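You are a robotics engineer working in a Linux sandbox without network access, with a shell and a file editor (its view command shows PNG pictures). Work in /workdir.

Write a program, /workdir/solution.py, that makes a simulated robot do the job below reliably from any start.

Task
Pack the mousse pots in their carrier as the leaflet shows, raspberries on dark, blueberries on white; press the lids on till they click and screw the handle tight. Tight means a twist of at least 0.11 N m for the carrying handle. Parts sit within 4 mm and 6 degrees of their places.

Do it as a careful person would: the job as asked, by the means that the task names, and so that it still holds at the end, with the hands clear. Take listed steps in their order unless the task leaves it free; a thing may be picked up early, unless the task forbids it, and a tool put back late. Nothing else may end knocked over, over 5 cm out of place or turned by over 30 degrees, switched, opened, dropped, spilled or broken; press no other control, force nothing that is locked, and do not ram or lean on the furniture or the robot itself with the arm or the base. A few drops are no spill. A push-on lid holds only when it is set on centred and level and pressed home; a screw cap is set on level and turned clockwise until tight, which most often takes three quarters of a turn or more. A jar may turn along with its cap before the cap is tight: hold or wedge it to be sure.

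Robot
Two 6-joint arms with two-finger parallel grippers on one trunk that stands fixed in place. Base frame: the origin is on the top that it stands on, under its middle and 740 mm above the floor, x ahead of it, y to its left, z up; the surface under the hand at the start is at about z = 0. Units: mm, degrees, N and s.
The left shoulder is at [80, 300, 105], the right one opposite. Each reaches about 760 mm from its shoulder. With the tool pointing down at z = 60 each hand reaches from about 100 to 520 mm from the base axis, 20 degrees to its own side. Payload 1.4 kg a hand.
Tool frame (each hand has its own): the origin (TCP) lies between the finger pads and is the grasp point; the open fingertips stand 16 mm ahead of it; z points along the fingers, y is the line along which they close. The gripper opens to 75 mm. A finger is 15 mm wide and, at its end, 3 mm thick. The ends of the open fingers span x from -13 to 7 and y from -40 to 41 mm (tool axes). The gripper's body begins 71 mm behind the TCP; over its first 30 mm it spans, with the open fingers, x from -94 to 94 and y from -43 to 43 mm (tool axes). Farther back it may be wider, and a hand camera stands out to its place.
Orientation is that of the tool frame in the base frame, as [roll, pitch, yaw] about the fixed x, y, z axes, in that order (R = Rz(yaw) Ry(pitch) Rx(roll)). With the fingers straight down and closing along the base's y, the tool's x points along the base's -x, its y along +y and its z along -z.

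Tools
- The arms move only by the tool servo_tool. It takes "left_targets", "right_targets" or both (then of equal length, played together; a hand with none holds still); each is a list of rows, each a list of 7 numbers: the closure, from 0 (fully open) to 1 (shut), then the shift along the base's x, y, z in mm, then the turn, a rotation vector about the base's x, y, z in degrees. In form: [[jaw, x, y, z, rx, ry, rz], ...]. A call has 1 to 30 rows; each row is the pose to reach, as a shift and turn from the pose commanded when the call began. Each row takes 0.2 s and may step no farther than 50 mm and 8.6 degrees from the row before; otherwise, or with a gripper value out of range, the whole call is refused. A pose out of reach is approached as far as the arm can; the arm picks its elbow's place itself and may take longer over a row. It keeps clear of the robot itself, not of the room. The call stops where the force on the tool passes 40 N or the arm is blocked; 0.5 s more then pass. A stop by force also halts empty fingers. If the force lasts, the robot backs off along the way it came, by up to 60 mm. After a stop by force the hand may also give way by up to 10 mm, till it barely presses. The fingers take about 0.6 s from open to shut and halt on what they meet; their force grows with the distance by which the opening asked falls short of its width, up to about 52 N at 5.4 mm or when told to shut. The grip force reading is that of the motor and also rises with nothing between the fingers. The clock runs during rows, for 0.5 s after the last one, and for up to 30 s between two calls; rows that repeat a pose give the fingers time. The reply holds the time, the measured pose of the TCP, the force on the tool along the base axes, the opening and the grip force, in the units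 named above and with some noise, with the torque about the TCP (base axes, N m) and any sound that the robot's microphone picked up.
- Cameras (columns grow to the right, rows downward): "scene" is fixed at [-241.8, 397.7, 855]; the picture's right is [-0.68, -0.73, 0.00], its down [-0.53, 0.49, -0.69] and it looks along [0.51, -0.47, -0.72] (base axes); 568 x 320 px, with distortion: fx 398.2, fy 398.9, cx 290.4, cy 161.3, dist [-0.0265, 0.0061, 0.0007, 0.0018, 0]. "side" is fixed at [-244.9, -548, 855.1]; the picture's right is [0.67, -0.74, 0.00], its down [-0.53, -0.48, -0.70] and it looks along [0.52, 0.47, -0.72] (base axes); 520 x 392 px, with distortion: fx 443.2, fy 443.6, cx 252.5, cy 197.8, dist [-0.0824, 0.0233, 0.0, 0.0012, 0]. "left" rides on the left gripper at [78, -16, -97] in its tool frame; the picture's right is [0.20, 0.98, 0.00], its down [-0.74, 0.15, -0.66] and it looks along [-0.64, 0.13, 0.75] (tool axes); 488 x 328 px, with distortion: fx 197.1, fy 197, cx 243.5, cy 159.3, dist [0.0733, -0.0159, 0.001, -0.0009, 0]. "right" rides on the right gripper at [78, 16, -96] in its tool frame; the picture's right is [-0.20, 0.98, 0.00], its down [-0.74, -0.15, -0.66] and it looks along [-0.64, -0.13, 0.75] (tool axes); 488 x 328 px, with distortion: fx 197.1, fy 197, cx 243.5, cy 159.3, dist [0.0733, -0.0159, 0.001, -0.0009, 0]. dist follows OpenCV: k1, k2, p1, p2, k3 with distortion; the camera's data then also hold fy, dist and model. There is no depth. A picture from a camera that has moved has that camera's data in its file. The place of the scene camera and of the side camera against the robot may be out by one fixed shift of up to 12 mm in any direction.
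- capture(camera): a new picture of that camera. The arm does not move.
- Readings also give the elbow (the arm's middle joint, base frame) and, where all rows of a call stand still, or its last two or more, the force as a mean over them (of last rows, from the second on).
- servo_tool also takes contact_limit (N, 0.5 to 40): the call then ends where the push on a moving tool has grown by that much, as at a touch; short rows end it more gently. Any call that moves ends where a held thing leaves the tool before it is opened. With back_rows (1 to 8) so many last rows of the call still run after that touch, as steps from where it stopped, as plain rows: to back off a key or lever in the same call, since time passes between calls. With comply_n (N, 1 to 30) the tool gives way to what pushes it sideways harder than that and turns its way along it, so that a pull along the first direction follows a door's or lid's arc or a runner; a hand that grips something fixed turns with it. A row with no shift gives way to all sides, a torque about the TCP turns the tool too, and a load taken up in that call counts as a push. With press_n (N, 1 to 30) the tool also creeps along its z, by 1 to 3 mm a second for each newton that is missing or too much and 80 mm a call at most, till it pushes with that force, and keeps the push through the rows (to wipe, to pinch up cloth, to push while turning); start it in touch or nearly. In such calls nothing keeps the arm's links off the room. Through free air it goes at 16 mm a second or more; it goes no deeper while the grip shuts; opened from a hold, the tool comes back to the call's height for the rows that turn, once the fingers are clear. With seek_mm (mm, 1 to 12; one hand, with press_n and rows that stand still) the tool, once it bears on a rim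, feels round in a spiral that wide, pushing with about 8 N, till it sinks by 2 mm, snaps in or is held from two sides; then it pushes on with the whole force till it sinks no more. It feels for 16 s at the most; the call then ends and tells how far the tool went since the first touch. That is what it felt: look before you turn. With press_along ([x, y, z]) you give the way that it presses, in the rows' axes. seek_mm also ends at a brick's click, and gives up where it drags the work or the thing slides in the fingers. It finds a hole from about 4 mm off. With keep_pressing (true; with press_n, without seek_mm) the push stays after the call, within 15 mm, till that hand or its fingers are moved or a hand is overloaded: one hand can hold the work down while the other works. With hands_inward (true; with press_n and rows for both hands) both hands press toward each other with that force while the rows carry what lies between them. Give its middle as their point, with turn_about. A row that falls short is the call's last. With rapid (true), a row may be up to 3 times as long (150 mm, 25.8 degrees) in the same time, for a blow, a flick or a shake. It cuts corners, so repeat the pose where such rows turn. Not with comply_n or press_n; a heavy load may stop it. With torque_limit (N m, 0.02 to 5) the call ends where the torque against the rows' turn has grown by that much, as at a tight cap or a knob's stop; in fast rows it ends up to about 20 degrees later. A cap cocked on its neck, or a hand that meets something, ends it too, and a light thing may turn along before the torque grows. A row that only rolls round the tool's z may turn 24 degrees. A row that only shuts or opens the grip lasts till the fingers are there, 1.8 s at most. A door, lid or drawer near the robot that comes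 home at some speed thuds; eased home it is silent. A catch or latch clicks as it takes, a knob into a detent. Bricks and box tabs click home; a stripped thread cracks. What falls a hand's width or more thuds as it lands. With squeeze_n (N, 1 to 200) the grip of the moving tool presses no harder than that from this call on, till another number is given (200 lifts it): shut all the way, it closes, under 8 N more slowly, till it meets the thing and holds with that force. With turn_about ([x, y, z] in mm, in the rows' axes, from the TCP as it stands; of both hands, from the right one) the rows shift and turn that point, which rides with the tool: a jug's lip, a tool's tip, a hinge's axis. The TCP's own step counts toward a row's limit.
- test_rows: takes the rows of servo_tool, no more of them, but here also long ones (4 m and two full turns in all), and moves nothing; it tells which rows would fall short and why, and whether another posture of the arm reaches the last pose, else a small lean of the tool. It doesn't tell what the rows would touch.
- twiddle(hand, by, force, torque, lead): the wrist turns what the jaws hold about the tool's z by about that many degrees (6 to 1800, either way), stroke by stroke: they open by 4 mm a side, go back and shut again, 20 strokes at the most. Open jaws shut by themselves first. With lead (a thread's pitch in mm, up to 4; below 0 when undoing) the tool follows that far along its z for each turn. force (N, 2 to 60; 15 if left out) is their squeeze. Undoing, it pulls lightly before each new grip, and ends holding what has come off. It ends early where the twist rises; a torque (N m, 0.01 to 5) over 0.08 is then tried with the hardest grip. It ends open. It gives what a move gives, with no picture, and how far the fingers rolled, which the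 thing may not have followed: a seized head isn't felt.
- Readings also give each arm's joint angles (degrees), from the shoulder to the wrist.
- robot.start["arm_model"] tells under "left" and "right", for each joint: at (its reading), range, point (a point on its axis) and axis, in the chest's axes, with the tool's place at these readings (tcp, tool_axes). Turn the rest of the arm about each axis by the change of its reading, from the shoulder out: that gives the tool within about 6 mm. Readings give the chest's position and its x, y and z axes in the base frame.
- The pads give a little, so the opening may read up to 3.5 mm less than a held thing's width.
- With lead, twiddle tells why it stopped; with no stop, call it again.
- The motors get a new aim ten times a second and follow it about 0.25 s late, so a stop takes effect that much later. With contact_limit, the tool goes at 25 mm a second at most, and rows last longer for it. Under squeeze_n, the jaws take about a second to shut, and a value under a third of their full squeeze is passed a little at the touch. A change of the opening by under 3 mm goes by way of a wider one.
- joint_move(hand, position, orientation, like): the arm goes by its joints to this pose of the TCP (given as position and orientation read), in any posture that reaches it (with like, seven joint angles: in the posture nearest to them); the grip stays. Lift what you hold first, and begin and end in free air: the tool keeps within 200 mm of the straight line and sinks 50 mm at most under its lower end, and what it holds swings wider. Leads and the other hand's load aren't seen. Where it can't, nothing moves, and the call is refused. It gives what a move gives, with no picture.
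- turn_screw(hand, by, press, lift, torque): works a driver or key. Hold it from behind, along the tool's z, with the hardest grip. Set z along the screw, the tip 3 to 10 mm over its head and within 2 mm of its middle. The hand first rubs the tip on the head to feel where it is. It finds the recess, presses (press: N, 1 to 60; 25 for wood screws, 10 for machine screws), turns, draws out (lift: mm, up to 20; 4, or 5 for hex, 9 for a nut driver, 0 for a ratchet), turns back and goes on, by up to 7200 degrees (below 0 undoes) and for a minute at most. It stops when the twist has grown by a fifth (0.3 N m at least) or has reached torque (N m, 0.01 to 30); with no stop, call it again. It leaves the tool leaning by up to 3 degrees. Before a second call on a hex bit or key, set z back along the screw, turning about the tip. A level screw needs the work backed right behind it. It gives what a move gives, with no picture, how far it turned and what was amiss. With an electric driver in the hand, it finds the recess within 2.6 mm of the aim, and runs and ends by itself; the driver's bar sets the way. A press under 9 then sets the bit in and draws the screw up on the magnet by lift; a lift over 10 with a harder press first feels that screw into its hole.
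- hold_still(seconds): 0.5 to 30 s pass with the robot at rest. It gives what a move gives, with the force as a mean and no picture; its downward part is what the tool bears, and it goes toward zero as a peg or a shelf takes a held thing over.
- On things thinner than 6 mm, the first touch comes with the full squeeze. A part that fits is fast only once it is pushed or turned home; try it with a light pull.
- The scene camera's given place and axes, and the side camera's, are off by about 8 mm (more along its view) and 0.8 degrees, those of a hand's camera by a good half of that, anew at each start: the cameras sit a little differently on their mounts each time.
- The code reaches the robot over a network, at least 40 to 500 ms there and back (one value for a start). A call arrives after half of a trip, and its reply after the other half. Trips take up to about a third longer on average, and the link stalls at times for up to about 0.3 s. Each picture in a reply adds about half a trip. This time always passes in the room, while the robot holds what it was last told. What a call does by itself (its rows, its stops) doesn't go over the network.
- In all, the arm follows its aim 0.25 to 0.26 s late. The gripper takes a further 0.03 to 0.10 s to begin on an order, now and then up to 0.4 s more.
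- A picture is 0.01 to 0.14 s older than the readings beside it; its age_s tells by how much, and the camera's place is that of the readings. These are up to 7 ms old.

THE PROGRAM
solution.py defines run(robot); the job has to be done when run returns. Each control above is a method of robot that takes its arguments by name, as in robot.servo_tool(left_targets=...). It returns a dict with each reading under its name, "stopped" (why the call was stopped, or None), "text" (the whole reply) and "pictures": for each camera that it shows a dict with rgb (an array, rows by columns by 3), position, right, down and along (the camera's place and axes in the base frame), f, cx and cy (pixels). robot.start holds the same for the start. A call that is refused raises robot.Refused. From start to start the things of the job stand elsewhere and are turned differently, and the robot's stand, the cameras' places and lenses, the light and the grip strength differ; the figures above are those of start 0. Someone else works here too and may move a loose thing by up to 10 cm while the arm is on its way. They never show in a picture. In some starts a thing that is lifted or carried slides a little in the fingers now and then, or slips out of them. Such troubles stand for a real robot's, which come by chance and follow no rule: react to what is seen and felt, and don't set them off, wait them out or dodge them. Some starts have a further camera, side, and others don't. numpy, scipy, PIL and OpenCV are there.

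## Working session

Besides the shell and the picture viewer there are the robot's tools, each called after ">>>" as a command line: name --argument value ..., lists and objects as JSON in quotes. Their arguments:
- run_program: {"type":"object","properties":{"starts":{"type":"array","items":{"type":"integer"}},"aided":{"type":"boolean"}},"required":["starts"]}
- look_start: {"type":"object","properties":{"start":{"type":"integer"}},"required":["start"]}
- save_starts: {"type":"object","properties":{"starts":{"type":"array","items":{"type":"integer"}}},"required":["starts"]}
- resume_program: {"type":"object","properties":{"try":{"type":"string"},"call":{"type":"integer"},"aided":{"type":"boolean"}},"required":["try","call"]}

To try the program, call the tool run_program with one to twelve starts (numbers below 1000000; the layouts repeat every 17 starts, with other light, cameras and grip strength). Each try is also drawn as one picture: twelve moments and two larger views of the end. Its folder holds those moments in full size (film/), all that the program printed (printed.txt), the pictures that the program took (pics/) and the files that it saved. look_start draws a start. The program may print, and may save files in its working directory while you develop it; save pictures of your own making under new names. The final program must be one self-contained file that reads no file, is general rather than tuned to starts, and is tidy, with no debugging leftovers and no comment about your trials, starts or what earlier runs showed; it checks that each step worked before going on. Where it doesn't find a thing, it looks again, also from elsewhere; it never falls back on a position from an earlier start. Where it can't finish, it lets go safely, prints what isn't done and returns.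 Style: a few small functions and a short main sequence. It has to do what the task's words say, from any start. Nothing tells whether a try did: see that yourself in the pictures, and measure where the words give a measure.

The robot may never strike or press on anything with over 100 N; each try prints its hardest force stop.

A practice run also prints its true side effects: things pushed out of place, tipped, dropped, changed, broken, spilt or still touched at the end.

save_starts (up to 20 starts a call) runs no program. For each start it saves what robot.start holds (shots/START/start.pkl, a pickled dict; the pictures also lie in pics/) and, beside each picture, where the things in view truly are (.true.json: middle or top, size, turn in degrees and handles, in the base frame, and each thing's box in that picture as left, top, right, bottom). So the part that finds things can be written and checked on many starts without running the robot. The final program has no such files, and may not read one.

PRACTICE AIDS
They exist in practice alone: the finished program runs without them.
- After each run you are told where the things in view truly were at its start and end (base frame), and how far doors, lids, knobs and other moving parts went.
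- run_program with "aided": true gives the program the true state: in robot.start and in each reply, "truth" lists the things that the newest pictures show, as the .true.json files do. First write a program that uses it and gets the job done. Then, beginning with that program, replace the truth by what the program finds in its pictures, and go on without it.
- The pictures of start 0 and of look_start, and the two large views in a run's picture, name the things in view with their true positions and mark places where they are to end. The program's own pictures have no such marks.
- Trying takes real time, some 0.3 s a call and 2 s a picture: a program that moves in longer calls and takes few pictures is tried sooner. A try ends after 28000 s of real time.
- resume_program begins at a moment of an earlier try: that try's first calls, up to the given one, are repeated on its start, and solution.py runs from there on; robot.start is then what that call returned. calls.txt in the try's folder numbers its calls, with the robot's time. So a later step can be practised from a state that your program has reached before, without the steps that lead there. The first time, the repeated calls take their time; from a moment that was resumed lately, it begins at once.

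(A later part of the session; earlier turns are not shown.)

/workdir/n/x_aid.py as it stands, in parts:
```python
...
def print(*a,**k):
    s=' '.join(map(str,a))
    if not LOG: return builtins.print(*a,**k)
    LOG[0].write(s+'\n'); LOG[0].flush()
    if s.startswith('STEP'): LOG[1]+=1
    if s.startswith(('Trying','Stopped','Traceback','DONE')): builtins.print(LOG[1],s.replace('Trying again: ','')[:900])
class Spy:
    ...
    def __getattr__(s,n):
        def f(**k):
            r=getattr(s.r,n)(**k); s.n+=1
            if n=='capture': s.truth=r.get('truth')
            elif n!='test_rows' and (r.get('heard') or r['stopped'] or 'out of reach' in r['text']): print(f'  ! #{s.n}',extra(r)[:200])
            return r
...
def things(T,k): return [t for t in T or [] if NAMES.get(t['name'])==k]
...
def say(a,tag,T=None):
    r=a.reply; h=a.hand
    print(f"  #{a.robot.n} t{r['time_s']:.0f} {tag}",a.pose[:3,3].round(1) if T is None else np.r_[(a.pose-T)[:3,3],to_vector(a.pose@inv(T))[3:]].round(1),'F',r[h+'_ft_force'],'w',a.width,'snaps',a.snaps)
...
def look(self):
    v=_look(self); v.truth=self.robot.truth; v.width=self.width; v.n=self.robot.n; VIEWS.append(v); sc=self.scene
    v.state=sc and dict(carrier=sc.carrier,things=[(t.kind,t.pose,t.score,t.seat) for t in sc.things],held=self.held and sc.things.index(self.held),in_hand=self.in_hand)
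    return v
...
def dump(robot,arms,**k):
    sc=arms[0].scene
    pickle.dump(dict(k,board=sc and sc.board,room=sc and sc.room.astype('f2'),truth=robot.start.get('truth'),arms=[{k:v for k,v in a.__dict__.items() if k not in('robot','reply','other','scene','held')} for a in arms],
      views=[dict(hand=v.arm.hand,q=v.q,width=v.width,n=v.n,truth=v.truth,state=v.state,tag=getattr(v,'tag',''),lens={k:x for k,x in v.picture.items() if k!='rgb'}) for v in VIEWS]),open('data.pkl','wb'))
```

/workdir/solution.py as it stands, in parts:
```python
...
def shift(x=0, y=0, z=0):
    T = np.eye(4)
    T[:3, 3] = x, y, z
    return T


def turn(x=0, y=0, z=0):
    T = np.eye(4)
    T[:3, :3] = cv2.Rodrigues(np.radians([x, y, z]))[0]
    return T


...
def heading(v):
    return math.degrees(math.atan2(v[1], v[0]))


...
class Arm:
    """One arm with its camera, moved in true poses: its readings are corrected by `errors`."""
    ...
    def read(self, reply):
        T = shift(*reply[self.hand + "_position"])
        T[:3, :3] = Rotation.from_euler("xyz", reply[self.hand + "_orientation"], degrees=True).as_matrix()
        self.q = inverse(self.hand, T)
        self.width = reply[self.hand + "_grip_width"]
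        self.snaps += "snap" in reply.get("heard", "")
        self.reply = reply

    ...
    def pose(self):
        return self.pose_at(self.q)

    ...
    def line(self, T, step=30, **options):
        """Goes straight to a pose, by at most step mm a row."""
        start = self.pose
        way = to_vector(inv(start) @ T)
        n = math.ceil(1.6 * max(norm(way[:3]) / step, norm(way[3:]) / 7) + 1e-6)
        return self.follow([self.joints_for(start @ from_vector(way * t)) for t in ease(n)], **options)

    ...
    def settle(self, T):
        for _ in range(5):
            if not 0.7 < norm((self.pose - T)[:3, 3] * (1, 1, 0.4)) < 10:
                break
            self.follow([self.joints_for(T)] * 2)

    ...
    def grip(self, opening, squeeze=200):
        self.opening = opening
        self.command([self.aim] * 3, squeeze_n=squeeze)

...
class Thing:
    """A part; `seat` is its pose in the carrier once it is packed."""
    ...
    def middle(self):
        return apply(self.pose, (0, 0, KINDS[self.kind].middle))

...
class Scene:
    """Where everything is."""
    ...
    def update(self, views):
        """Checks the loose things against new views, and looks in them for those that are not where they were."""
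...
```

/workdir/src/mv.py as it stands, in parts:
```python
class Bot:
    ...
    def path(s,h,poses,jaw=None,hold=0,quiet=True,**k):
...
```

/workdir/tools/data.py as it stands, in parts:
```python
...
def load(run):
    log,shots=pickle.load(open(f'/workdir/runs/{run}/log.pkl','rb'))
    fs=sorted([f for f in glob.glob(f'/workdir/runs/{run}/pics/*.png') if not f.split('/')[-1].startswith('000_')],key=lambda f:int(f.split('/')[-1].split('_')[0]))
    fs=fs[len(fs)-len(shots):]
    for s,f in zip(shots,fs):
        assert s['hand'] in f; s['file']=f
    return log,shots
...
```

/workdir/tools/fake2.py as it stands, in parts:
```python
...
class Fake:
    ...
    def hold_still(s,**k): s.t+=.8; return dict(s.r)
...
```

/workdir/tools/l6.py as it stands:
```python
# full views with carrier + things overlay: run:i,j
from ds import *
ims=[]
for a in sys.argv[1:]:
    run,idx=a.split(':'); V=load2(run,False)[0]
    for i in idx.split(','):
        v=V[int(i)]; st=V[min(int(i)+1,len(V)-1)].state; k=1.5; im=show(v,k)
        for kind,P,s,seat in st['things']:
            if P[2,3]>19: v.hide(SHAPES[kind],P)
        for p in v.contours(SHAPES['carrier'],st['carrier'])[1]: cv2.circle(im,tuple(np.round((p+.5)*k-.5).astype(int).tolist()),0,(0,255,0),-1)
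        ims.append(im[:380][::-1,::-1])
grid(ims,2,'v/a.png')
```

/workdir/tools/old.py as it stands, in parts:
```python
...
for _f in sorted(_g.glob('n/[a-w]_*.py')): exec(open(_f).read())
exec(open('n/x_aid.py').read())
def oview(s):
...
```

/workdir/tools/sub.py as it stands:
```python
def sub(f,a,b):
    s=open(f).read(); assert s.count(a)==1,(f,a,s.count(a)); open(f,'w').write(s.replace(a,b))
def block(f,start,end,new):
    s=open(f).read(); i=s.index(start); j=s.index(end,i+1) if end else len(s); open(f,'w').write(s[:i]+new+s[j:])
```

>>> run_program --starts '[12,4,6,8,9,11,14,3]' --aided true

```text
start 12: the program ran to its end; ended at 1562 s after 1050 calls; force stops 0; side effects: none; picture: runs/018_start12/film.png
truly, at the start (base frame, mm): pot carrier middle [333.0, -60.0, 33.0], turned -90.0 degrees; dark mousse pot middle [274.0, 294.0, 44.0], turned -45.0 degrees; raspberry middle [161.0, 110.0, 10.0], turned 22.0 degrees; white mousse pot middle [494.0, 14.0, 44.0], turned -54.0 degrees; blueberry middle [202.0, 328.0, 9.0], turned -114.0 degrees; white mousse pot middle [199.0, -16.0, 44.0], turned 159.0 degrees; blueberry middle [455.0, 287.0, 24.0], turned -21.0 degrees; dark mousse pot middle [379.0, 244.0, 44.0], turned 112.0 degrees; raspberry middle [180.0, 206.0, 10.0], turned 27.0 degrees; dome lid middle [316.0, -229.0, 31.0], turned 116.0 degrees; dome lid middle [455.0, -402.0, 31.0], turned 110.0 degrees; dome lid middle [234.0, -204.0, 31.0], turned 95.0 degrees; dome lid middle [250.0, -361.0, 31.0], turned -176.0 degrees; carrying handle middle [508.0, -334.0, 72.0], turned 178.0 degrees; maple board middle [353.0, -60.0, 8.0], turned -90.0 degrees; mousse pot leaflet middle [648.0, -53.0, 133.0], turned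 -91.0 degrees
truly, at the end (base frame, mm): pot carrier middle [329.0, -63.0, 33.0], turned -89.0 degrees; dark mousse pot middle [281.0, -113.0, 52.0], turned -99.0 degrees; raspberry middle [376.0, -11.0, 83.0], turned 27.0 degrees; white mousse pot middle [379.0, -112.0, 52.0], turned -57.0 degrees; blueberry middle [202.0, 328.0, 9.0], turned -114.0 degrees; white mousse pot middle [271.0, -9.0, 56.0], turned -177.0 degrees; blueberry middle [251.0, 16.0, 58.0], turned -116.0 degrees; dark mousse pot middle [377.0, -13.0, 52.0], turned 86.0 degrees; raspberry middle [281.0, -113.0, 83.0], turned -20.0 degrees; dome lid middle [316.0, -229.0, 31.0], turned 116.0 degrees; dome lid middle [455.0, -402.0, 31.0], turned 110.0 degrees; dome lid middle [234.0, -204.0, 31.0], turned 95.0 degrees; dome lid middle [250.0, -361.0, 31.0], turned -176.0 degrees; carrying handle middle [508.0, -334.0, 72.0], turned 178.0 degrees
5 the raspberry doesn't sit in its place.
5 the fingers missed the raspberry.
5 the fingers missed the raspberry.
7 the blueberry doesn't sit in its place.
7 the blueberry doesn't sit in its place.
7 what looked like a blueberry is none.
7 what looked like a blueberry is none.
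7 what looked like a blueberry is none.
7 what looked like a blueberry is none.
7 what looked like a blueberry is none.
7 what looked like a blueberry is none.
7 what looked like a blueberry is none.
7 what looked like a blueberry is none.
7 what looked like a blueberry is none.
7 what looked like a blueberry is none.
7 Stopped: a blueberry could not be packed. Not done: blueberry, blueberry, lid, lid, lid, lid, handle, tightening the handle.

start 4: the program ran to its end; ended at 1351 s after 834 calls; force stops 0; side effects: none; picture: runs/018_start4/film.png
truly, at the start (base frame, mm): pot carrier middle [409.0, -57.0, 33.0], turned -101.0 degrees; dark mousse pot middle [486.0, -212.0, 44.0], turned -176.0 degrees; raspberry middle [263.0, 19.0, 25.0], turned 86.0 degrees; white mousse pot middle [467.0, 120.0, 44.0], turned 113.0 degrees; blueberry middle [494.0, 210.0, 24.0], turned -177.0 degrees; white mousse pot middle [379.0, 287.0, 44.0], turned 130.0 degrees; blueberry middle [197.0, 164.0, 24.0], turned -97.0 degrees; dark mousse pot middle [289.0, 99.0, 44.0], turned 29.0 degrees; raspberry middle [273.0, -101.0, 25.0], turned -63.0 degrees; dome lid middle [267.0, -323.0, 31.0], turned 30.0 degrees; dome lid middle [558.0, -337.0, 16.0], turned -2.0 degrees; dome lid middle [242.0, -408.0, 31.0], turned 29.0 degrees; dome lid middle [195.0, -69.0, 31.0], turned -143.0 degrees; carrying handle middle [475.0, -383.0, 72.0], turned 119.0 degrees; maple board middle [353.0, -60.0, 8.0], turned -90.0 degrees; mousse pot leaflet middle [633.0, -23.0, 133.0], turned -91.0 degrees
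truly, at the end (base frame, mm): pot carrier middle [410.0, -57.0, 33.0], turned -101.0 degrees; dark mousse pot middle [352.0, -95.0, 52.0], turned -149.0 degrees; raspberry middle [471.0, -18.0, 83.0], turned 86.0 degrees; white mousse pot middle [448.0, -115.0, 52.0], turned 100.0 degrees; blueberry middle [494.0, 210.0, 24.0], turned -177.0 degrees; white mousse pot middle [371.0, 0.0, 52.0], turned 89.0 degrees; blueberry middle [197.0, 164.0, 24.0], turned -97.0 degrees; dark mousse pot middle [469.0, -18.0, 52.0], turned 30.0 degrees; raspberry middle [273.0, -101.0, 25.0], turned -63.0 degrees; dome lid middle [267.0, -323.0, 31.0], turned 30.0 degrees; dome lid middle [558.0, -337.0, 16.0], turned -2.0 degrees; dome lid middle [242.0, -408.0, 31.0], turned 29.0 degrees; dome lid middle [195.0, -69.0, 31.0], turned -143.0 degrees; carrying handle middle [475.0, -383.0, 72.0], turned 119.0 degrees
5 the left arm was held up on its way.
5 the right arm was held up on its way.
5 the raspberry doesn't sit in its place.
5 the fingers missed the raspberry.
5 the fingers missed the raspberry.
5 the fingers missed the raspberry.
5 the fingers missed the raspberry.
5 the fingers missed the raspberry.
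5 the fingers missed the raspberry.
5 the fingers missed the raspberry.
5 the fingers missed the raspberry.
5 the fingers missed the raspberry.
5 Stopped: a raspberry could not be packed. Not done: raspberry, raspberry, blueberry, blueberry, lid, lid, lid, lid, handle, tightening the handle.

start 6: the program ran to its end; ended at 1078 s after 658 calls; force stops 0; side effects: none; picture: runs/018_start6/film.png
truly, at the start (base frame, mm): pot carrier middle [333.0, 40.0, 33.0], turned -90.0 degrees; dark mousse pot middle [311.0, 439.0, 35.0], turned -8.0 degrees; raspberry middle [452.0, 246.0, 25.0], turned -174.0 degrees; white mousse pot middle [304.0, 335.0, 44.0], turned 89.0 degrees; blueberry middle [178.0, 150.0, 10.0], turned 67.0 degrees; white mousse pot middle [206.0, 252.0, 44.0], turned -91.0 degrees; blueberry middle [297.0, 263.0, 24.0], turned -16.0 degrees; dark mousse pot middle [167.0, 37.0, 29.0], turned 3.0 degrees; raspberry middle [470.0, 180.0, 25.0], turned 90.0 degrees; dome lid middle [494.0, -221.0, 31.0], turned -159.0 degrees; dome lid middle [175.0, -203.0, 25.0], turned 79.0 degrees; dome lid middle [281.0, -309.0, 31.0], turned 149.0 degrees; dome lid middle [395.0, -281.0, 31.0], turned 162.0 degrees; carrying handle middle [505.0, -15.0, 72.0], turned 156.0 degrees; maple board middle [353.0, 40.0, 8.0], turned -90.0 degrees; mousse pot leaflet middle [652.0, 35.0, 133.0], turned -90.0 degrees
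truly, at the end (base frame, mm): pot carrier middle [334.0, 41.0, 33.0], turned -90.0 degrees; dark mousse pot middle [284.0, -8.0, 52.0], turned 55.0 degrees; raspberry middle [347.0, 62.0, 70.0], turned 112.0 degrees; white mousse pot middle [284.0, 90.0, 52.0], turned 39.0 degrees; blueberry middle [178.0, 150.0, 10.0], turned 67.0 degrees; white mousse pot middle [382.0, -7.0, 52.0], turned -142.0 degrees; blueberry middle [297.0, 263.0, 24.0], turned -16.0 degrees; dark mousse pot middle [372.0, 80.0, 59.0], turned 44.0 degrees; raspberry middle [470.0, 180.0, 25.0], turned 90.0 degrees; dome lid middle [494.0, -221.0, 31.0], turned -159.0 degrees; dome lid middle [175.0, -203.0, 25.0], turned 80.0 degrees; dome lid middle [281.0, -309.0, 31.0], turned 149.0 degrees; dome lid middle [395.0, -281.0, 31.0], turned 162.0 degrees; carrying handle middle [505.0, -15.0, 72.0], turned 156.0 degrees
2 what looked like a dark pot is none.
5 the raspberry doesn't sit in its place.
5 the raspberry doesn't go into its place.
5 the right arm was held up on its way.
5 what looked like a raspberry is none.
5 what looked like a raspberry is none.
5 what looked like a raspberry is none.
5 what looked like a raspberry is none.
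5 what looked like a raspberry is none.
5 what looked like a raspberry is none.
5 what looked like a raspberry is none.
5 what looked like a raspberry is none.
5 what looked like a raspberry is none.
5 Stopped: a raspberry could not be packed. Not done: raspberry, raspberry, blueberry, blueberry, lid, lid, lid, lid, handle, tightening the handle.

start 8: the program ran to its end; ended at 1850 s after 1208 calls; force stops 0; side effects: none; picture: runs/018_start8/film.png
truly, at the start (base frame, mm): pot carrier middle [330.0, -92.0, 33.0], turned -87.0 degrees; dark mousse pot middle [392.0, 200.0, 44.0], turned 44.0 degrees; raspberry middle [341.0, 104.0, 25.0], turned -50.0 degrees; white mousse pot middle [559.0, 209.0, 26.0], turned 92.0 degrees; blueberry middle [203.0, 8.0, 24.0], turned 172.0 degrees; white mousse pot middle [219.0, 241.0, 44.0], turned -109.0 degrees; blueberry middle [353.0, 297.0, 10.0], turned 6.0 degrees; dark mousse pot middle [164.0, -87.0, 29.0], turned -138.0 degrees; raspberry middle [332.0, -242.0, 25.0], turned -51.0 degrees; dome lid middle [480.0, -245.0, 31.0], turned 7.0 degrees; dome lid middle [251.0, -335.0, 31.0], turned -55.0 degrees; dome lid middle [266.0, -234.0, 31.0], turned -22.0 degrees; dome lid middle [180.0, -225.0, 25.0], turned -7.0 degrees; carrying handle middle [510.0, -371.0, 72.0], turned 152.0 degrees; maple board middle [350.0, -91.0, 8.0], turned -87.0 degrees; mousse pot leaflet middle [652.0, -130.0, 133.0], turned -90.0 degrees
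truly, at the end (base frame, mm): pot carrier middle [330.0, -99.0, 33.0], turned -84.0 degrees; dark mousse pot middle [372.0, -46.0, 52.0], turned 20.0 degrees; raspberry middle [287.0, -154.0, 83.0], turned -63.0 degrees; white mousse pot middle [275.0, -57.0, 52.0], turned -163.0 degrees; blueberry middle [275.0, -59.0, 82.0], turned 178.0 degrees; white mousse pot middle [383.0, -144.0, 52.0], turned -122.0 degrees; blueberry middle [387.0, -140.0, 83.0], turned 14.0 degrees; dark mousse pot middle [286.0, -154.0, 52.0], turned -157.0 degrees; raspberry middle [372.0, -45.0, 83.0], turned -13.0 degrees; dome lid middle [275.0, -57.0, 89.0], turned -62.0 degrees; dome lid middle [286.0, -154.0, 89.0], turned -5.0 degrees; dome lid middle [372.0, -46.0, 89.0], turned -43.0 degrees; dome lid middle [383.0, -144.0, 89.0], turned 17.0 degrees; carrying handle middle [330.0, -99.0, 96.0], turned -170.0 degrees
3 the fingers missed the white pot.
4 what looked like a white pot is none.
8 the blueberry doesn't go into its place.
9 the lid is no longer where it was.
9 what looked like a lid is none.
14 DONE

start 9: the program crashed; ended at 2244 s after 1514 calls; force stops 0; side effects: mp berry0 is still touched; picture: runs/018_start9/film.png
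truly, at the start (base frame, mm): pot carrier middle [306.0, 5.0, 33.0], turned -180.0 degrees; dark mousse pot middle [336.0, 189.0, 44.0], turned -40.0 degrees; raspberry middle [177.0, 111.0, 10.0], turned 102.0 degrees; white mousse pot middle [130.0, 192.0, 26.0], turned -87.0 degrees; blueberry middle [265.0, 423.0, 10.0], turned -169.0 degrees; white mousse pot middle [372.0, 393.0, 44.0], turned -17.0 degrees; blueberry middle [166.0, 357.0, 9.0], turned 54.0 degrees; dark mousse pot middle [290.0, 337.0, 44.0], turned 119.0 degrees; raspberry middle [182.0, 305.0, 10.0], turned 121.0 degrees; dome lid middle [471.0, -122.0, 31.0], turned 152.0 degrees; dome lid middle [482.0, 28.0, 31.0], turned 79.0 degrees; dome lid middle [407.0, -319.0, 31.0], turned 83.0 degrees; dome lid middle [238.0, -130.0, 31.0], turned 103.0 degrees; carrying handle middle [479.0, -276.0, 72.0], turned 66.0 degrees; maple board middle [353.0, 40.0, 8.0], turned -90.0 degrees; mousse pot leaflet middle [636.0, 52.0, 133.0], turned -92.0 degrees
truly, at the end (base frame, mm): pot carrier middle [306.0, 2.0, 33.0], turned 178.0 degrees; dark mousse pot middle [361.0, -43.0, 57.0], turned -53.0 degrees; raspberry middle [350.0, -49.0, 124.0], turned 114.0 degrees; white mousse pot middle [355.0, 48.0, 52.0], turned 123.0 degrees; blueberry middle [265.0, 423.0, 10.0], turned -169.0 degrees; white mousse pot middle [254.0, -46.0, 52.0], turned -100.0 degrees; blueberry middle [166.0, 357.0, 9.0], turned 54.0 degrees; dark mousse pot middle [258.0, 53.0, 52.0], turned 57.0 degrees; raspberry middle [182.0, 305.0, 10.0], turned 121.0 degrees; dome lid middle [472.0, -122.0, 31.0], turned 152.0 degrees; dome lid middle [483.0, 28.0, 31.0], turned 79.0 degrees; dome lid middle [407.0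, -319.0, 31.0], turned 83.0 degrees; dome lid middle [239.0, -130.0, 31.0], turned 103.0 degrees; carrying handle middle [480.0, -276.0, 72.0], turned 67.0 degrees; maple board middle [354.0, 40.0, 8.0], turned -90.0 degrees; mousse pot leaflet middle [636.0, 52.0, 133.0], turned -92.0 degrees
3 the right arm was held up on its way.
3 the right arm was held up on its way.
3 the right arm was held up on its way.
3 the right arm was held up on its way.
3 the right arm was held up on its way.
3 the right arm was held up on its way.
3 the right arm was held up on its way.
3 the right arm was held up on its way.
3 the right arm was held up on its way.
3 the white pot is no longer where it was.
5 the raspberry doesn't sit in its place.
5 the raspberry doesn't sit in its place.
5 the raspberry is no longer where it was.
5 the raspberry doesn't sit in its place.
5 the raspberry doesn't go into its place.
5 the raspberry doesn't go into its place.
5 the left arm was held up on its way.
5 the raspberry doesn't go into its place.
5 the left arm was held up on its way.
5 Stopped: row 1 steps farther than a row can; nothing moved. Not done: raspberry, raspberry, blueberry, blueberry, lid, lid, lid, lid, handle, tightening the handle.
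Traceback (most recent call last):
  File "solution.py", line 1229, in run
    put_back(arms)
    ~~~~~~~~^^^^^^
  File "solution.py", line 1112, in put_back
    set_down(arm, arm.origin)
    ~~~~~~~~^^^^^^^^^^^^^^^^^
  File "solution.py", line 1103, in set_down
    arm.visit(lifted(T))
    ~~~~~~~~~^^^^^^^^^^^
  File "solution.py", line 482, in visit
    self.travel(T)
    ~~~~~~~~~~~^^^
  File "solution.py", line 474, in travel
    self.swing(stop)
    ~~~~~~~~~~^^^^^^
  File "solution.py", line 425, in swing
    raise Trouble(f"the {self.hand} arm was held up on its way")
<run_path>.Trouble: the left arm was held up on its way

start 11: the program ran to its end; ended at 2624 s after 1459 calls; force stops 0; side effects: none; picture: runs/018_start11/film.png
truly, at the start (base frame, mm): pot carrier middle [214.0, -72.0, 33.0], turned 153.0 degrees; dark mousse pot middle [353.0, 129.0, 44.0], turned 134.0 degrees; raspberry middle [500.0, 140.0, 25.0], turned -105.0 degrees; white mousse pot middle [444.0, 49.0, 44.0], turned 52.0 degrees; blueberry middle [361.0, 29.0, 24.0], turned -77.0 degrees; white mousse pot middle [385.0, 304.0, 44.0], turned -62.0 degrees; blueberry middle [264.0, 335.0, 9.0], turned -111.0 degrees; dark mousse pot middle [392.0, -41.0, 44.0], turned -150.0 degrees; raspberry middle [146.0, 120.0, 10.0], turned -90.0 degrees; dome lid middle [259.0, -405.0, 31.0], turned -37.0 degrees; dome lid middle [473.0, -216.0, 31.0], turned 42.0 degrees; dome lid middle [379.0, -260.0, 31.0], turned -135.0 degrees; dome lid middle [492.0, -125.0, 31.0], turned 148.0 degrees; carrying handle middle [335.0, -365.0, 31.0], turned -152.0 degrees; maple board middle [353.0, -60.0, 8.0], turned -90.0 degrees; mousse pot leaflet middle [640.0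, -60.0, 133.0], turned -90.0 degrees
truly, at the end (base frame, mm): pot carrier middle [215.0, -72.0, 33.0], turned 153.0 degrees; dark mousse pot middle [192.0, -5.0, 52.0], turned 99.0 degrees; raspberry middle [192.0, -8.0, 83.0], turned -151.0 degrees; white mousse pot middle [277.0, -53.0, 58.0], turned 25.0 degrees; blueberry middle [150.0, -92.0, 82.0], turned -162.0 degrees; white mousse pot middle [150.0, -94.0, 52.0], turned -126.0 degrees; blueberry middle [263.0, -69.0, 82.0], turned 172.0 degrees; dark mousse pot middle [237.0, -137.0, 52.0], turned -155.0 degrees; raspberry middle [232.0, -146.0, 84.0], turned -123.0 degrees; dome lid middle [259.0, -405.0, 31.0], turned -37.0 degrees; dome lid middle [473.0, -216.0, 31.0], turned 42.0 degrees; dome lid middle [379.0, -260.0, 31.0], turned -135.0 degrees; dome lid middle [492.0, -125.0, 31.0], turned 148.0 degrees; carrying handle middle [335.0, -365.0, 31.0], turned -152.0 degrees
7 the blueberry doesn't sit in its place.
8 the blueberry doesn't sit in its place.
8 the fingers missed the blueberry.
8 the fingers missed the blueberry.
8 the blueberry slipped out of the fingers.
8 a blueberry can't be found.
8 what looked like a blueberry is none.
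8 what looked like a blueberry is none.
8 a blueberry can't be found.
8 what looked like a blueberry is none.
8 what looked like a blueberry is none.
8 what looked like a blueberry is none.
8 what looked like a blueberry is none.
8 Stopped: a blueberry could not be packed. Not done: blueberry, lid, lid, lid, lid, handle, tightening the handle.

start 14: the program ran to its end; ended at 2443 s after 1411 calls; force stops 0; side effects: none; picture: runs/018_start14/film.png
truly, at the start (base frame, mm): pot carrier middle [276.0, -62.0, 33.0], turned 173.0 degrees; dark mousse pot middle [488.0, 118.0, 44.0], turned -174.0 degrees; raspberry middle [323.0, 208.0, 25.0], turned 178.0 degrees; white mousse pot middle [336.0, 272.0, 44.0], turned -97.0 degrees; blueberry middle [521.0, 180.0, 10.0], turned 5.0 degrees; white mousse pot middle [121.0, 97.0, 26.0], turned 92.0 degrees; blueberry middle [274.0, 157.0, 24.0], turned -46.0 degrees; dark mousse pot middle [201.0, 236.0, 44.0], turned -77.0 degrees; raspberry middle [410.0, 194.0, 25.0], turned 30.0 degrees; dome lid middle [460.0, -73.0, 31.0], turned -71.0 degrees; dome lid middle [391.0, -327.0, 31.0], turned -119.0 degrees; dome lid middle [478.0, -166.0, 31.0], turned 75.0 degrees; dome lid middle [263.0, -234.0, 31.0], turned -51.0 degrees; carrying handle middle [186.0, -214.0, 72.0], turned -61.0 degrees; maple board middle [342.0, -77.0, 8.0], turned -92.0 degrees; mousse pot leaflet middle [650.0, -76.0, 133.0], turned -89.0 degrees
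truly, at the end (base frame, mm): pot carrier middle [308.0, -57.0, 33.0], turned 166.0 degrees; dark mousse pot middle [343.0, -115.0, 52.0], turned 143.0 degrees; raspberry middle [323.0, 208.0, 25.0], turned 178.0 degrees; white mousse pot middle [248.0, -93.0, 52.0], turned -162.0 degrees; blueberry middle [521.0, 180.0, 10.0], turned 5.0 degrees; white mousse pot middle [367.0, -22.0, 52.0], turned 171.0 degrees; blueberry middle [275.0, 157.0, 24.0], turned -46.0 degrees; dark mousse pot middle [274.0, 2.0, 59.0], turned 162.0 degrees; raspberry middle [252.0, 2.0, 83.0], turned -52.0 degrees; dome lid middle [460.0, -73.0, 31.0], turned -71.0 degrees; dome lid middle [391.0, -328.0, 31.0], turned -119.0 degrees; dome lid middle [478.0, -166.0, 31.0], turned 75.0 degrees; dome lid middle [263.0, -234.0, 31.0], turned -51.0 degrees; carrying handle middle [186.0, -214.0, 72.0], turned -61.0 degrees
4 the white pot doesn't go into its place.
4 the left arm was held up on its way.
5 the raspberry doesn't sit in its place.
5 the carrier is not where it was.
5 what looked like a raspberry is none.
5 a raspberry can't be found.
5 the left arm was held up on its way.
5 what looked like a raspberry is none.
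5 a raspberry can't be found.
5 a raspberry can't be found.
5 what looked like a raspberry is none.
5 what looked like a raspberry is none.
5 a raspberry can't be found.
5 a raspberry can't be found.
5 Stopped: a raspberry could not be packed. Not done: raspberry, raspberry, blueberry, blueberry, lid, lid, lid, lid, handle, tightening the handle.

start 3: the program ran to its end; ended at 1257 s after 807 calls; force stops 0; side effects: none; picture: runs/018_start3/film.png
truly, at the start (base frame, mm): pot carrier middle [315.0, 29.0, 33.0], turned 175.0 degrees; dark mousse pot middle [474.0, 50.0, 44.0], turned 73.0 degrees; raspberry middle [449.0, 165.0, 25.0], turned 151.0 degrees; white mousse pot middle [316.0, 371.0, 44.0], turned 75.0 degrees; blueberry middle [325.0, 273.0, 24.0], turned -7.0 degrees; white mousse pot middle [500.0, 357.0, 44.0], turned 172.0 degrees; blueberry middle [405.0, 276.0, 24.0], turned 48.0 degrees; dark mousse pot middle [159.0, 200.0, 29.0], turned -131.0 degrees; dome lid middle [317.0, -251.0, 31.0], turned 6.0 degrees; dome lid middle [470.0, -310.0, 31.0], turned -85.0 degrees; dome lid middle [172.0, 18.0, 24.0], turned 67.0 degrees; dome lid middle [480.0, -151.0, 31.0], turned -120.0 degrees; carrying handle middle [170.0, -83.0, 57.0], turned 130.0 degrees; maple board middle [353.0, 40.0, 8.0], turned -90.0 degrees; mousse pot leaflet middle [636.0, 20.0, 133.0], turned -89.0 degrees
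truly, at the end (base frame, mm): pot carrier middle [315.0, 29.0, 33.0], turned 175.0 degrees; dark mousse pot middle [270.0, 81.0, 52.0], turned 58.0 degrees; raspberry middle [358.0, -25.0, 83.0], turned 122.0 degrees; white mousse pot middle [261.0, -17.0, 52.0], turned 10.0 degrees; blueberry middle [369.0, 74.0, 82.0], turned -36.0 degrees; white mousse pot middle [367.0, 73.0, 52.0], turned 151.0 degrees; blueberry middle [262.0, -17.0, 82.0], turned 3.0 degrees; dark mousse pot middle [359.0, -25.0, 52.0], turned -162.0 degrees; dome lid middle [261.0, -17.0, 89.0], turned 51.0 degrees; dome lid middle [367.0, 73.0, 89.0], turned -35.0 degrees; dome lid middle [359.0, -25.0, 89.0], turned 60.0 degrees; dome lid middle [270.0, 81.0, 89.0], turned -79.0 degrees; carrying handle middle [315.0, 29.0, 96.0], turned 124.0 degrees
3 what looked like a white pot is none.
14 DONE
```

```bash
cd /workdir; HIDE=xxx W=165 ./lg 018_start4 5 5 | head -44
```

```text
STEP ('raspberry', (49, -49)) 248
Trying again: the left arm was held up on its way.
 carrier s0.70 [ 2.5 -0.3 0.6 0.2] | err [ 1.9 -1.1 0.6]
 v54 seen [261.6 18. 25.9] T0.0 s0.75 | err [-1.4 -1. 0.9] T0
 plan right cost 3.9 lean 25 room 22 inset 0 goal [468. -19. 73.] tip 0 n 27 [ 59. 16. 109. 37. -12. 29.] [34. 40. 59. 59. 1. -3.]
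 v55 hover [262.4 18.9 25.8] T0.0 s0.79 | err [-0.6 -0.1 0.8] T0
 #297 t508 entry [ 0.1 0.3 -1.3 -0.1 -0. 0.2] F [0.3, 0.1, -0.5] w 42.8 
 #298 t511 round [ 0.2 0.2 -0.7 0.3 -0.3 0.2] F [-0.2, 0.2, 4.0] w 42.8 
 #299 t514 grip [ 0.4 0.1 -0.7 0.1 -0.5 -0. ] F [0.1, -1.2, 2.5] w 20.9 
 v56 gripped [262.5 18.8 25.8] T0.0 s0.79 | err [-0.5 -0.2 0.8] T0
Trying again: the right arm was held up on its way.
 #312 t534 entry [ 0.3 0.1 -0.3 0.1 0. -0.1] F [-0.4, -0.8, -0.4] w 20.9 
 #313 t535 set [-0. 1.3 -0.1 0.2 -0. 0.1] F [0.1, -0.8, 1.9] w 20.9 
 carrier s0.72 [-1.3 0.5 -0.2 -0.4] | err [ 0.6 -0.6 -0.2]
 v62 seen [262.1 19.6 25.7] T0.0 s0.75 | err [-0.9 -0.4 0.7] T0
 plan right cost -2.9 lean 25 room 22 inset 0 goal [467. -19. 73.] tip 0 n 10 [ 58. 15. 110. 34. -7. 16.] [34. 40. 60. 58. 1. -3.]
 v63 hover [262.7 20.1 25.9] T0.0 s0.76 | err [-0.3 0.1 0.9] T0
 #359 t615 entry [-1. -1.1 -1.4 -0.1 0.1 -0.1] F [1.0, 0.8, 0.5] w 42.8 
 #360 t618 round [ 0.4 0.2 -0.1 -0.3 0.2 -0.1] F [0.2, 0.1, 0.6] w 42.8 
 #361 t621 grip [ 0.2 -0.1 -1. -0.2 0.3 -0.1] F [-0.4, -0.5, 2.4] w 20.5 
 v64 gripped [262.8 20. 25.9] T0.0 s0.76 | err [-0.2 -1. 0.9] T0
 carrier s0.90 [-0.7 0.6 -0. 0.1] | err [-0.1 -0.1 -0. ]
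 v66 held 0.64/0.63 [ 0.4 0.1 -0.4 0. -0. -0. ] [466.1 -18.3 126.1] T0.3 s0.76 | err [-0.9 0.7 2.1] T0
 carrier s0.76 [-0.2 1.6 0. 0.2] | err [-0.3 1.5 0. ]
 #372 t635 entry [ 0.5 0.1 -0.1 0. -0. -0. ] F [1.0, 1.4, 0.2] w 20.5 
 #373 t636 down [ 0.1 -0.1 1.7 0.2 -0.2 -0. ] F [1.4, 0.2, 2.0] w 20.5 
 v69 seat [468.2 -19.4 84. ] T0.0 s0.73 | err [-0.8 -0.4 1. ] T0
 carrier s0.79 [-0.5 -1.3 1.1 0.3] | err [-0.8 0.2 1.1]
 off 3.3
Trying again: the raspberry doesn't sit in its place.
 carrier s0.72 [ 2. -2.1 0.6 -0.4] | err [ 1.2 -1.9 0.6]
 v75 seen [469.5 -20.1 83.9] T0.0 s0.71 | err [ 0.5 -1.1 0.9] T0
 plan left cost -3.5 lean 30 room 14 inset 0 goal [468. -20. 73.] tip 0 n 1 [-41. 43. 54. 59. 18. -39.] [-38. 36. 66. 46. -3. 2.]
 v76 hover [468.5 -20. 84. ] T0.0 s0.78 | err [-0.5 -1. 1. ] T0
 #430 t732 entry [-0.7 -0.5 -0.3 0. 0.1 -0.1] F [0.0, 0.8, -0.1] w 34.9 
 #437 t741 round [ 1.2 -1.3 5.4 -0.6 -0.7 0. ] F [-1.0, -0.8, 6.6] w 34.9 
 #437 t741 grip [ 1.2 -1.3 5.4 -0.6 -0.7 0. ] F [-1.0, -0.8, 6.6] w 34.9 
Trying again: the fingers missed the raspberry.
 carrier s0.71 [-0.7 -0.7 0.6 -0.1] | err [ 0.5 -2.6 0.6]
 v82 seen [469.8 -20.1 83.9] T0.0 s0.71 | err [ 0.8 -1.1 0.9] T0
 plan right cost 0.8 lean 30 room 14 inset 0 goal [467. -21. 73.] tip 0 n 2 [ 36. 36. 68. 51. -10. 19.] [33. 34. 71. 48. 2. -3.]
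 v83 hover [468.5 -18.4 84.2] T0.0 s0.71 | err [-0.5 0.6 1.2] T0
 #475 t797 entry [ 0.4 -0.3 0. -0.1 -0.2 -0.2] F [1.5, -0.3, 0.9] w 34.9 
 #482 t807 round [ 2. -2. 5.9 0. -0.8 -0.1] F [-3.1, -0.6, 11.2] w 35.3 
```

```bash
cd /workdir && for n in 12 6 9 14 3 8; do echo == $n; HIDE=xxx W=150 ./lg 018_start$n 5 5 | grep -m5 'held\| down\| seat\| off' ; done
```

```text
== 12
 v57 held 0.68/0.63 [ 0.4 0.4 -1.6 0. 0. -0. ] [380. -8.3 125.6] T0.1 s0.84 | err [-1. -1.3 1.6] T0
 #302 t456 down [-1. -0.2 -0.7 -0. 0.1 -0.1] F [0.9, -0.2, 1.5] w 20.6 
 v60 seat [378.8 -6. 83.7] T0.0 s0.70 | err [-0.2 1. 0.7] T0
 off 3.5
 v84 held 0.69/0.68 [ 0.1 -0.5 -0.1 -0. 0. 0. ] [383.4 -9.8 129.3] T0.2 s0.71 | err [0.4 1.2 1.3] T0
== 6
 v60 held 0.75/0.75 [ 0.3 -0.1 -0.5 0. 0. 0. ] [376.1 93.2 127.2] T0.2 s0.88 | err [0.1 0.2 0.2] T1
 #290 t503 down [-0.4 0.2 -1.3 0.1 0.4 0.1] F [1.1, 0.1, 1.5] w 20.9 
 v63 seat [377.7 95. 83.2] T0.0 s0.73 | err [-0.3 -0. 0.2] T0
 off 6.3
 v73 held 0.56/0.57 [-0. -1.4 0.6 -0. -0. -0. ] [382.9 88.4 127.5] T0.2 s0.68 | err [1.9 1.4 1.5] T1
== 9
 v100 held 0.77/0.76 [ 0.3 0.3 -0.8 0. -0. 0. ] [355.9 -44. 127.5] T0.1 s0.86 | err [0.9 1. 1.5] T2
 #726 t1180 down [ 1.5 -0.6 1.6 -0.4 -0.3 0.1] F [0.9, -1.1, 1.8] w 20.6 
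 v103 seat [358.3 -47.9 83.5] T0.0 s0.71 | err [-0.7 1.1 0.5] T0
 off 6.6
 v113 held 0.71/0.70 [ 0.5 1.2 -0.4 0. -0. 0. ] [353.1 -40.2 126.1] T0.4 s0.77 | err [ 0.1 -1.2 1.1] T1
== 14
 v74 held 0.79/0.79 [-0.2 0.2 -0.2 0. 0. 0. ] [233.7 -6.8 128.6] T0.1 s0.79 | err [-0.3 1.2 0.6] T0
 #410 t649 down [ 0.6 -2.9 3.2 -0.7 -0.3 -0.2] F [-0.8, 0.1, 4.5] w 20.5 
 v77 seat [235.2 -14.2 83.3] T0.0 s0.73 | err [-0.8 1.8 0.3] T0
 off 7.5
 v87 held 0.75/0.74 [-0.3 1.4 -0.4 0. 0. 0. ] [232.7 -8.3 126.8] T0.2 s0.74 | err [-1.3 0.7 1.8] T1
== 3
 v61 held 0.77/0.77 [ 0.1 0.5 0.4 0. -0. -0. ] [360. -25.1 128.4] T0.1 s0.79 | err [ 0. -2.1 0.4] T0
 #282 t440 down [-0.1 0.1 0.1 -0.1 -0.5 0. ] F [1.2, -0.3, 2.0] w 20.4 
 v64 seat [358.8 -24.4 83.6] T0.0 s0.71 | err [-0.2 -1.4 0.6] T0
 off 0.4
== 8
 v85 held 0.78/0.78 [ 0.4 -0.1 -0.2 -0. -0. 0. ] [370.6 -44.9 128.3] T0.2 s0.81 | err [-0.4 1.1 0.3] T0
 #472 t754 down [-0.2 0.2 0.3 -0. -0. 0. ] F [0.6, -0.2, 2.0] w 20.7 
 v88 seat [369.6 -45.5 83.5] T0.0 s0.69 | err [-0.4 -0.5 0.5] T0
 off 2.0
```

```bash
cd /workdir && export OMP_NUM_THREADS=1 OPENBLAS_NUM_THREADS=1 && rm -f v/*.png; for n in 6 9 14; do echo == $n; HIDE=xxx W=150 ./lg 018_start$n 5 5 | sed -n '1,/ off /p' | grep 'plan\|carrier\|entry\|!' ; done; HIDE=xxx W=190 ./lg 018_start9 3 3 | head -14; python3 tools/l6.py 018_start6:59,60 018_start9:99,100
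```

```text
== 6
 plan left cost 3.0 lean 15 room 22 inset 0 goal [381. 88. 73.] tip 0 n 11 [-8. 28. 89. 51. 1. -5.] [-32. 23. 83. 62. 1. -5.]
 #276 t482 entry [ 0.1 -0. -0.9 -0.1 0.1 -0.1] F [2.1, -0.1, 0.3] w 42.9 
 carrier s0.82 [-2.2 2. 0.4 3.8] | err [-3. 1.4 0.4]
 carrier s0.83 [ 0.7 2.4 2.1 -2.8] | err [-2.2 3.8 2.1]
 #289 t502 entry [-0.3 -0.4 0.7 -0.2 -0.2 -0.2] F [0.4, 0.6, 0.1] w 20.9 
 carrier s0.84 [ 1.5 -2.7 0.3 -1. ] | err [-0.7 1.1 0.3]
== 9
 plan left cost 4.3 lean 20 room 22 inset 0 goal [356. -45. 73.] tip 0 n 24 [-60. -11. 139. 42. 13. -48.] [-48. 33. 69. 59. -3. 3.]
 #707 t1154 entry [-0.3 -0.4 -0.8 -0.3 -0.1 0.3] F [0.0, -0.5, 0.6] w 43.0 
 carrier s0.99 [-0.4 1.4 -0. 0. ] | err [ 0.7 0.4 -0. ]
 carrier s1.00 [ 0.3 -0.3 0. 0.1] | err [1. 0.1 0. ]
 #725 t1179 entry [ 0. -0.3 1.1 -0.1 -0. -0. ] F [-0.9, 0.2, 0.3] w 20.6 
 carrier s0.94 [-1.7 1.1 0.3 0.2] | err [-0.7 1.2 0.3]
== 14
 plan left cost 2.9 lean 15 room 22 inset 0 goal [236. -7. 73.] tip 0 n 14 [-17. 21. 100. 47. 1. 1.] [-59. 15. 94. 59. 2. -4.]
 #393 t627 entry [ 0.6 -0.1 -0.4 -0.3 0. -0.2] F [0.0, -0.2, 1.1] w 42.8 
 carrier s0.74 [-2.7 0.8 0.2 0.1] | err [-0.3 1.1 0.2]
 carrier s0.79 [-0.3 -3.6 -0. 0. ] | err [-0.6 -2.5 -0. ]
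 #409 t648 entry [ 0.4 -0.5 -0.5 -0.1 0. 0.2] F [-0.3, -0.3, 0.6] w 20.5 
 carrier s0.89 [0.1 3. 0.3 0.1] | err [-0.5 0.4 0.3]
STEP ('white pot', (49, 49)) 148
 v40 seen [129.7 190.2 26. ] T88.0 s0.71 | err [-0.3 -1.8 -0. ] T88
 mouth [[0.87 0.91 0.74 0.61]
 [0.58 0.6 0.5 0.43]]
 plan right cost 25.7 lean -80 room 22 inset 0 goal [244. 171. 25.] tip 24 n 1089 [79. 42. 68. 60. -3. 80.] [ 83. 40. 91. 28. -50. -115.]
 v41 hover [133.2 190.9 26. ] T88.0 s0.76 | err [ 3.2 -1.1 0. ] T88
 #205 t355 entry [-0.1 -0.5 -0.6 -0.2 0.1 -0.3] F [0.3, 0.0, 0.3] w 75.0 
 #207 t359 round [-0.1 -0.1 -1.2 0. -0. -0.1] F [0.0, 0.3, 0.1] w 75.0 
 #208 t362 grip [ 0.6 0.5 -2.8 0.1 -0. -0.1] F [0.0, -0.3, -0.1] w 51.9 
 v42 gripped [133.2 190.8 26. ] T88.0 s0.76 | err [ 3.2 -0.2 0. ] T88
Trying again: the right arm was held up on its way.
 ! #215 right: row 9 (row 9: the arm would meet the robot's body; short by 25.0 mm and 3.0 degrees) | the right forearm leant on something, up to 8 N
Trying again: the right arm was held up on its way.
Trying again: the right arm was held up on its way.
```

View /workdir/v/a.png

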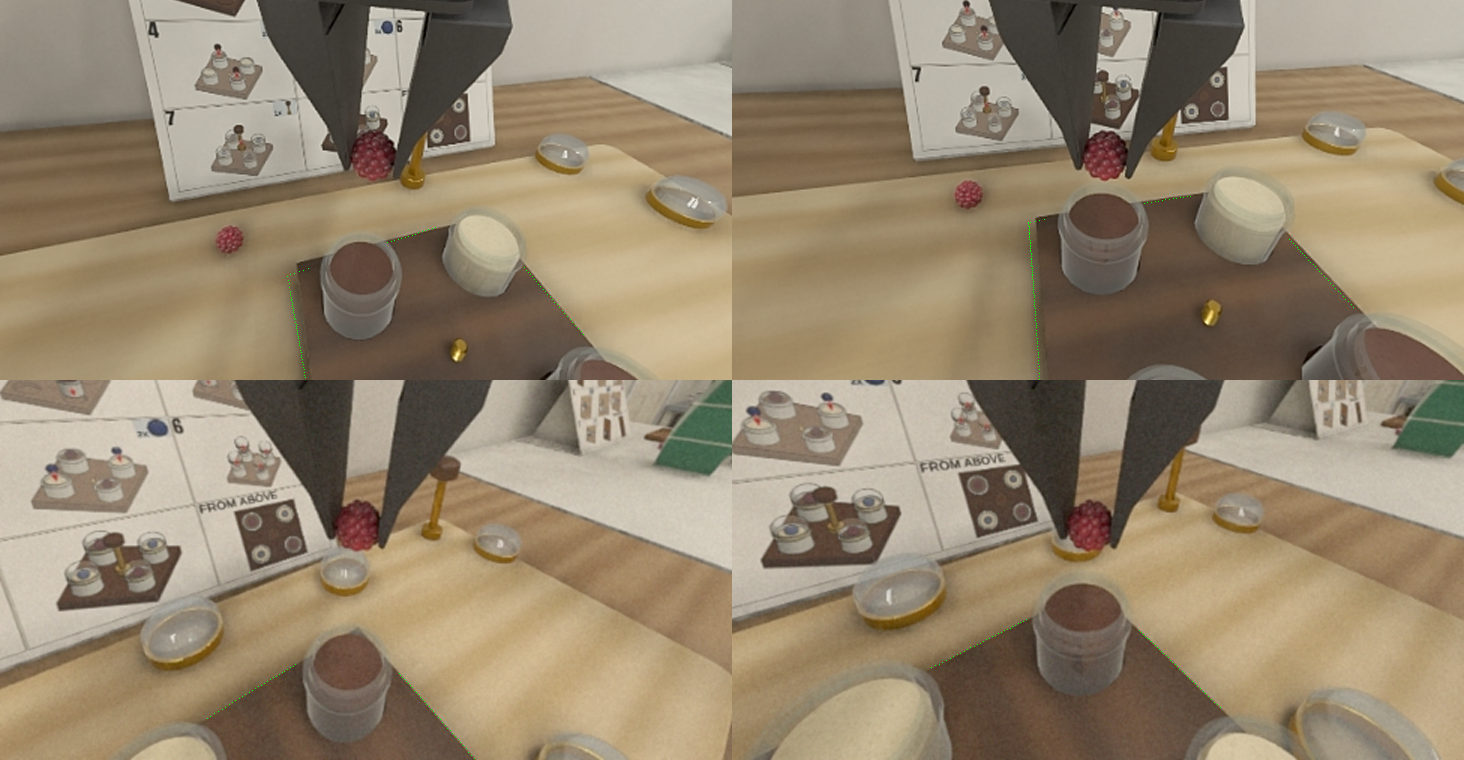

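```bash
cd /workdir && export OMP_NUM_THREADS=1 OPENBLAS_NUM_THREADS=1 && python3 - <<'E'
import sys; sys.path[:0]=['tools']
from sub import *
sub('n/x_aid.py',"s.n+=1\n","s.n+=1; CALLS.append((n,k,{a:b for a,b in r.items() if a not in('pictures','truth')}))\n")
sub('n/x_aid.py',"LOG=[]\n","LOG=[]; CALLS=[None]\n")
sub('n/x_aid.py',"or 'out of reach' in r['text'])","or 'out of reach' in r['text'] or 'leant' in r['text'])")
sub('n/x_aid.py',"    sc=arms[0].scene\n","    sc=arms[0].scene; pickle.dump(CALLS,open('calls.pkl','wb'))\n")
open('n/x_aid.py','a').write('''

def restore(robot,S):
    arms=[]; r=robot.hold_still(seconds=0.5); sc=Scene.__new__(Scene); st=S['state']; robot.n+=S['n']
    sc.carrier,sc.board,sc.room,sc.things=st['carrier'],S['board'],S['room'].astype('f4'),[]
    for k,P,s,seat in st['things']: t=Thing(k); t.pose,t.score,t.seat=P,s,seat; sc.things.append(t)
    for x in S['arms']:
        a=Arm.__new__(Arm); a.__dict__.update(x); a.robot=robot; a.read(r); a.aim=a.q; a.scene=sc; a.held=None; a.opening=a.width; arms.append(a)
        if a.hand==S['hand'] and st['held'] is not None: a.held=sc.things[st['held']]; a.in_hand=st['in_hand']; a.opening=0
    arms[0].other,arms[1].other=arms[::-1]
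    return sc,arms
''')
E
cat > rs <<'E'
#!/usr/bin/env python3
# rs RUN VIEW [exp] : build solution.py that resumes after that view; exp file defines go(robot,scene,arms,arm)
import sys,pickle,zlib,base64,os
run,i=sys.argv[1],int(sys.argv[2]); d=pickle.load(open(f'runs/{run}/data.pkl','rb')); v=d['views'][i]
S=dict(arms=d['arms'],board=d['board'],room=d['room'],state=v['state'],hand=v['hand'],n=v['n'])
os.system('./mk')
exp=open(f'n/exp/{sys.argv[3]}.py').read()
open('solution.py','a').write(f'''
{exp}
def run(robot):
    import zlib,base64,traceback
    robot=Spy(robot); S=pickle.loads(zlib.decompress(base64.b64decode({base64.b64encode(zlib.compress(pickle.dumps(S)))})))
    scene,arms=restore(robot,S)
    try: go(robot,scene,arms,[a for a in arms if a.hand==S['hand']][0])
    except Exception: print(traceback.format_exc())
    dump(robot,arms)
''')
print('call',v['n'],v['hand'],v['tag'] and v['tag'][:2])
E
chmod +x rs; cat > n/exp/b1.py <<'E'
def go(robot,scene,arms,arm):
    th=arm.held; v=arm.look()
    pot=min(things(v.truth,'dark pot'),key=lambda t:norm(th.middle[:2]-t['centre'][:2]))
    def tr(tag):
        say(arm,tag,target); v=arm.look(); b=min(things(v.truth,'raspberry'),key=lambda t:norm(th.middle-t['centre'])); p=min(things(v.truth,'dark pot'),key=lambda t:norm(th.middle[:2]-t['centre'][:2]))
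        print('     berry',b['centre'],b['tilt'],'pot',p['centre'],p['tilt'],'est',(arm.pose@arm.in_hand@shift(z=10))[:3,3].round(1)); v.tag=(tag,'raspberry',goal)
    goal=shift(*pot['centre'][:2],73)@turn(z=heading(th.pose[:,0])); target=goal@inv(arm.in_hand)
    for z in (10,6,4,3,2,1,0):
        arm.line(shift(z=z)@target,10); arm.settle(shift(z=z)@target); tr(f'z{z}')
    arm.held=None
    for w in (24,27,30,33,28):
        arm.grip(w); tr(f'w{w}')
    arm.line(shift(z=20)@target,10); tr('up')
E
./rs 018_start14 74 b1
```

```text
call 407 left ('held', 'raspberry')
```

>>> resume_program --try "018_start14" --call 407 --aided true

```text
start 14: the program ran to its end; ended at 687 s after 49 calls; force stops 0; side effects: none; picture: runs/019_start14/film.png
truly, at the start (base frame, mm): pot carrier middle [276.0, -62.0, 33.0], turned 173.0 degrees; dark mousse pot middle [488.0, 118.0, 44.0], turned -174.0 degrees; raspberry middle [323.0, 208.0, 25.0], turned 178.0 degrees; white mousse pot middle [336.0, 272.0, 44.0], turned -97.0 degrees; blueberry middle [521.0, 180.0, 10.0], turned 5.0 degrees; white mousse pot middle [121.0, 97.0, 26.0], turned 92.0 degrees; blueberry middle [274.0, 157.0, 24.0], turned -46.0 degrees; dark mousse pot middle [201.0, 236.0, 44.0], turned -77.0 degrees; raspberry middle [410.0, 194.0, 25.0], turned 30.0 degrees; dome lid middle [460.0, -73.0, 31.0], turned -71.0 degrees; dome lid middle [391.0, -327.0, 31.0], turned -119.0 degrees; dome lid middle [478.0, -166.0, 31.0], turned 75.0 degrees; dome lid middle [263.0, -234.0, 31.0], turned -51.0 degrees; carrying handle middle [186.0, -214.0, 72.0], turned -61.0 degrees; maple board middle [342.0, -77.0, 8.0], turned -92.0 degrees; mousse pot leaflet middle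 [650.0, -76.0, 133.0], turned -89.0 degrees
truly, at the end (base frame, mm): pot carrier middle [276.0, -62.0, 33.0], turned 173.0 degrees; dark mousse pot middle [318.0, -115.0, 52.0], turned 150.0 degrees; raspberry middle [323.0, 208.0, 25.0], turned 178.0 degrees; white mousse pot middle [221.0, -104.0, 52.0], turned -155.0 degrees; blueberry middle [521.0, 180.0, 10.0], turned 5.0 degrees; white mousse pot middle [331.0, -20.0, 52.0], turned 178.0 degrees; blueberry middle [274.0, 157.0, 24.0], turned -46.0 degrees; dark mousse pot middle [233.0, -8.0, 52.0], turned -140.0 degrees; raspberry middle [231.0, -12.0, 83.0], turned -17.0 degrees; dome lid middle [460.0, -73.0, 31.0], turned -71.0 degrees; dome lid middle [391.0, -327.0, 31.0], turned -119.0 degrees; dome lid middle [478.0, -166.0, 31.0], turned 75.0 degrees; dome lid middle [263.0, -234.0, 31.0], turned -51.0 degrees; carrying handle middle [186.0, -214.0, 72.0], turned -61.0 degrees; maple board middle [342.0, -77.0, 8.0], turned -92.0 degrees; mousse pot leaflet middle [650.0, -76.0, 133.0], turned -89.0 degrees
```

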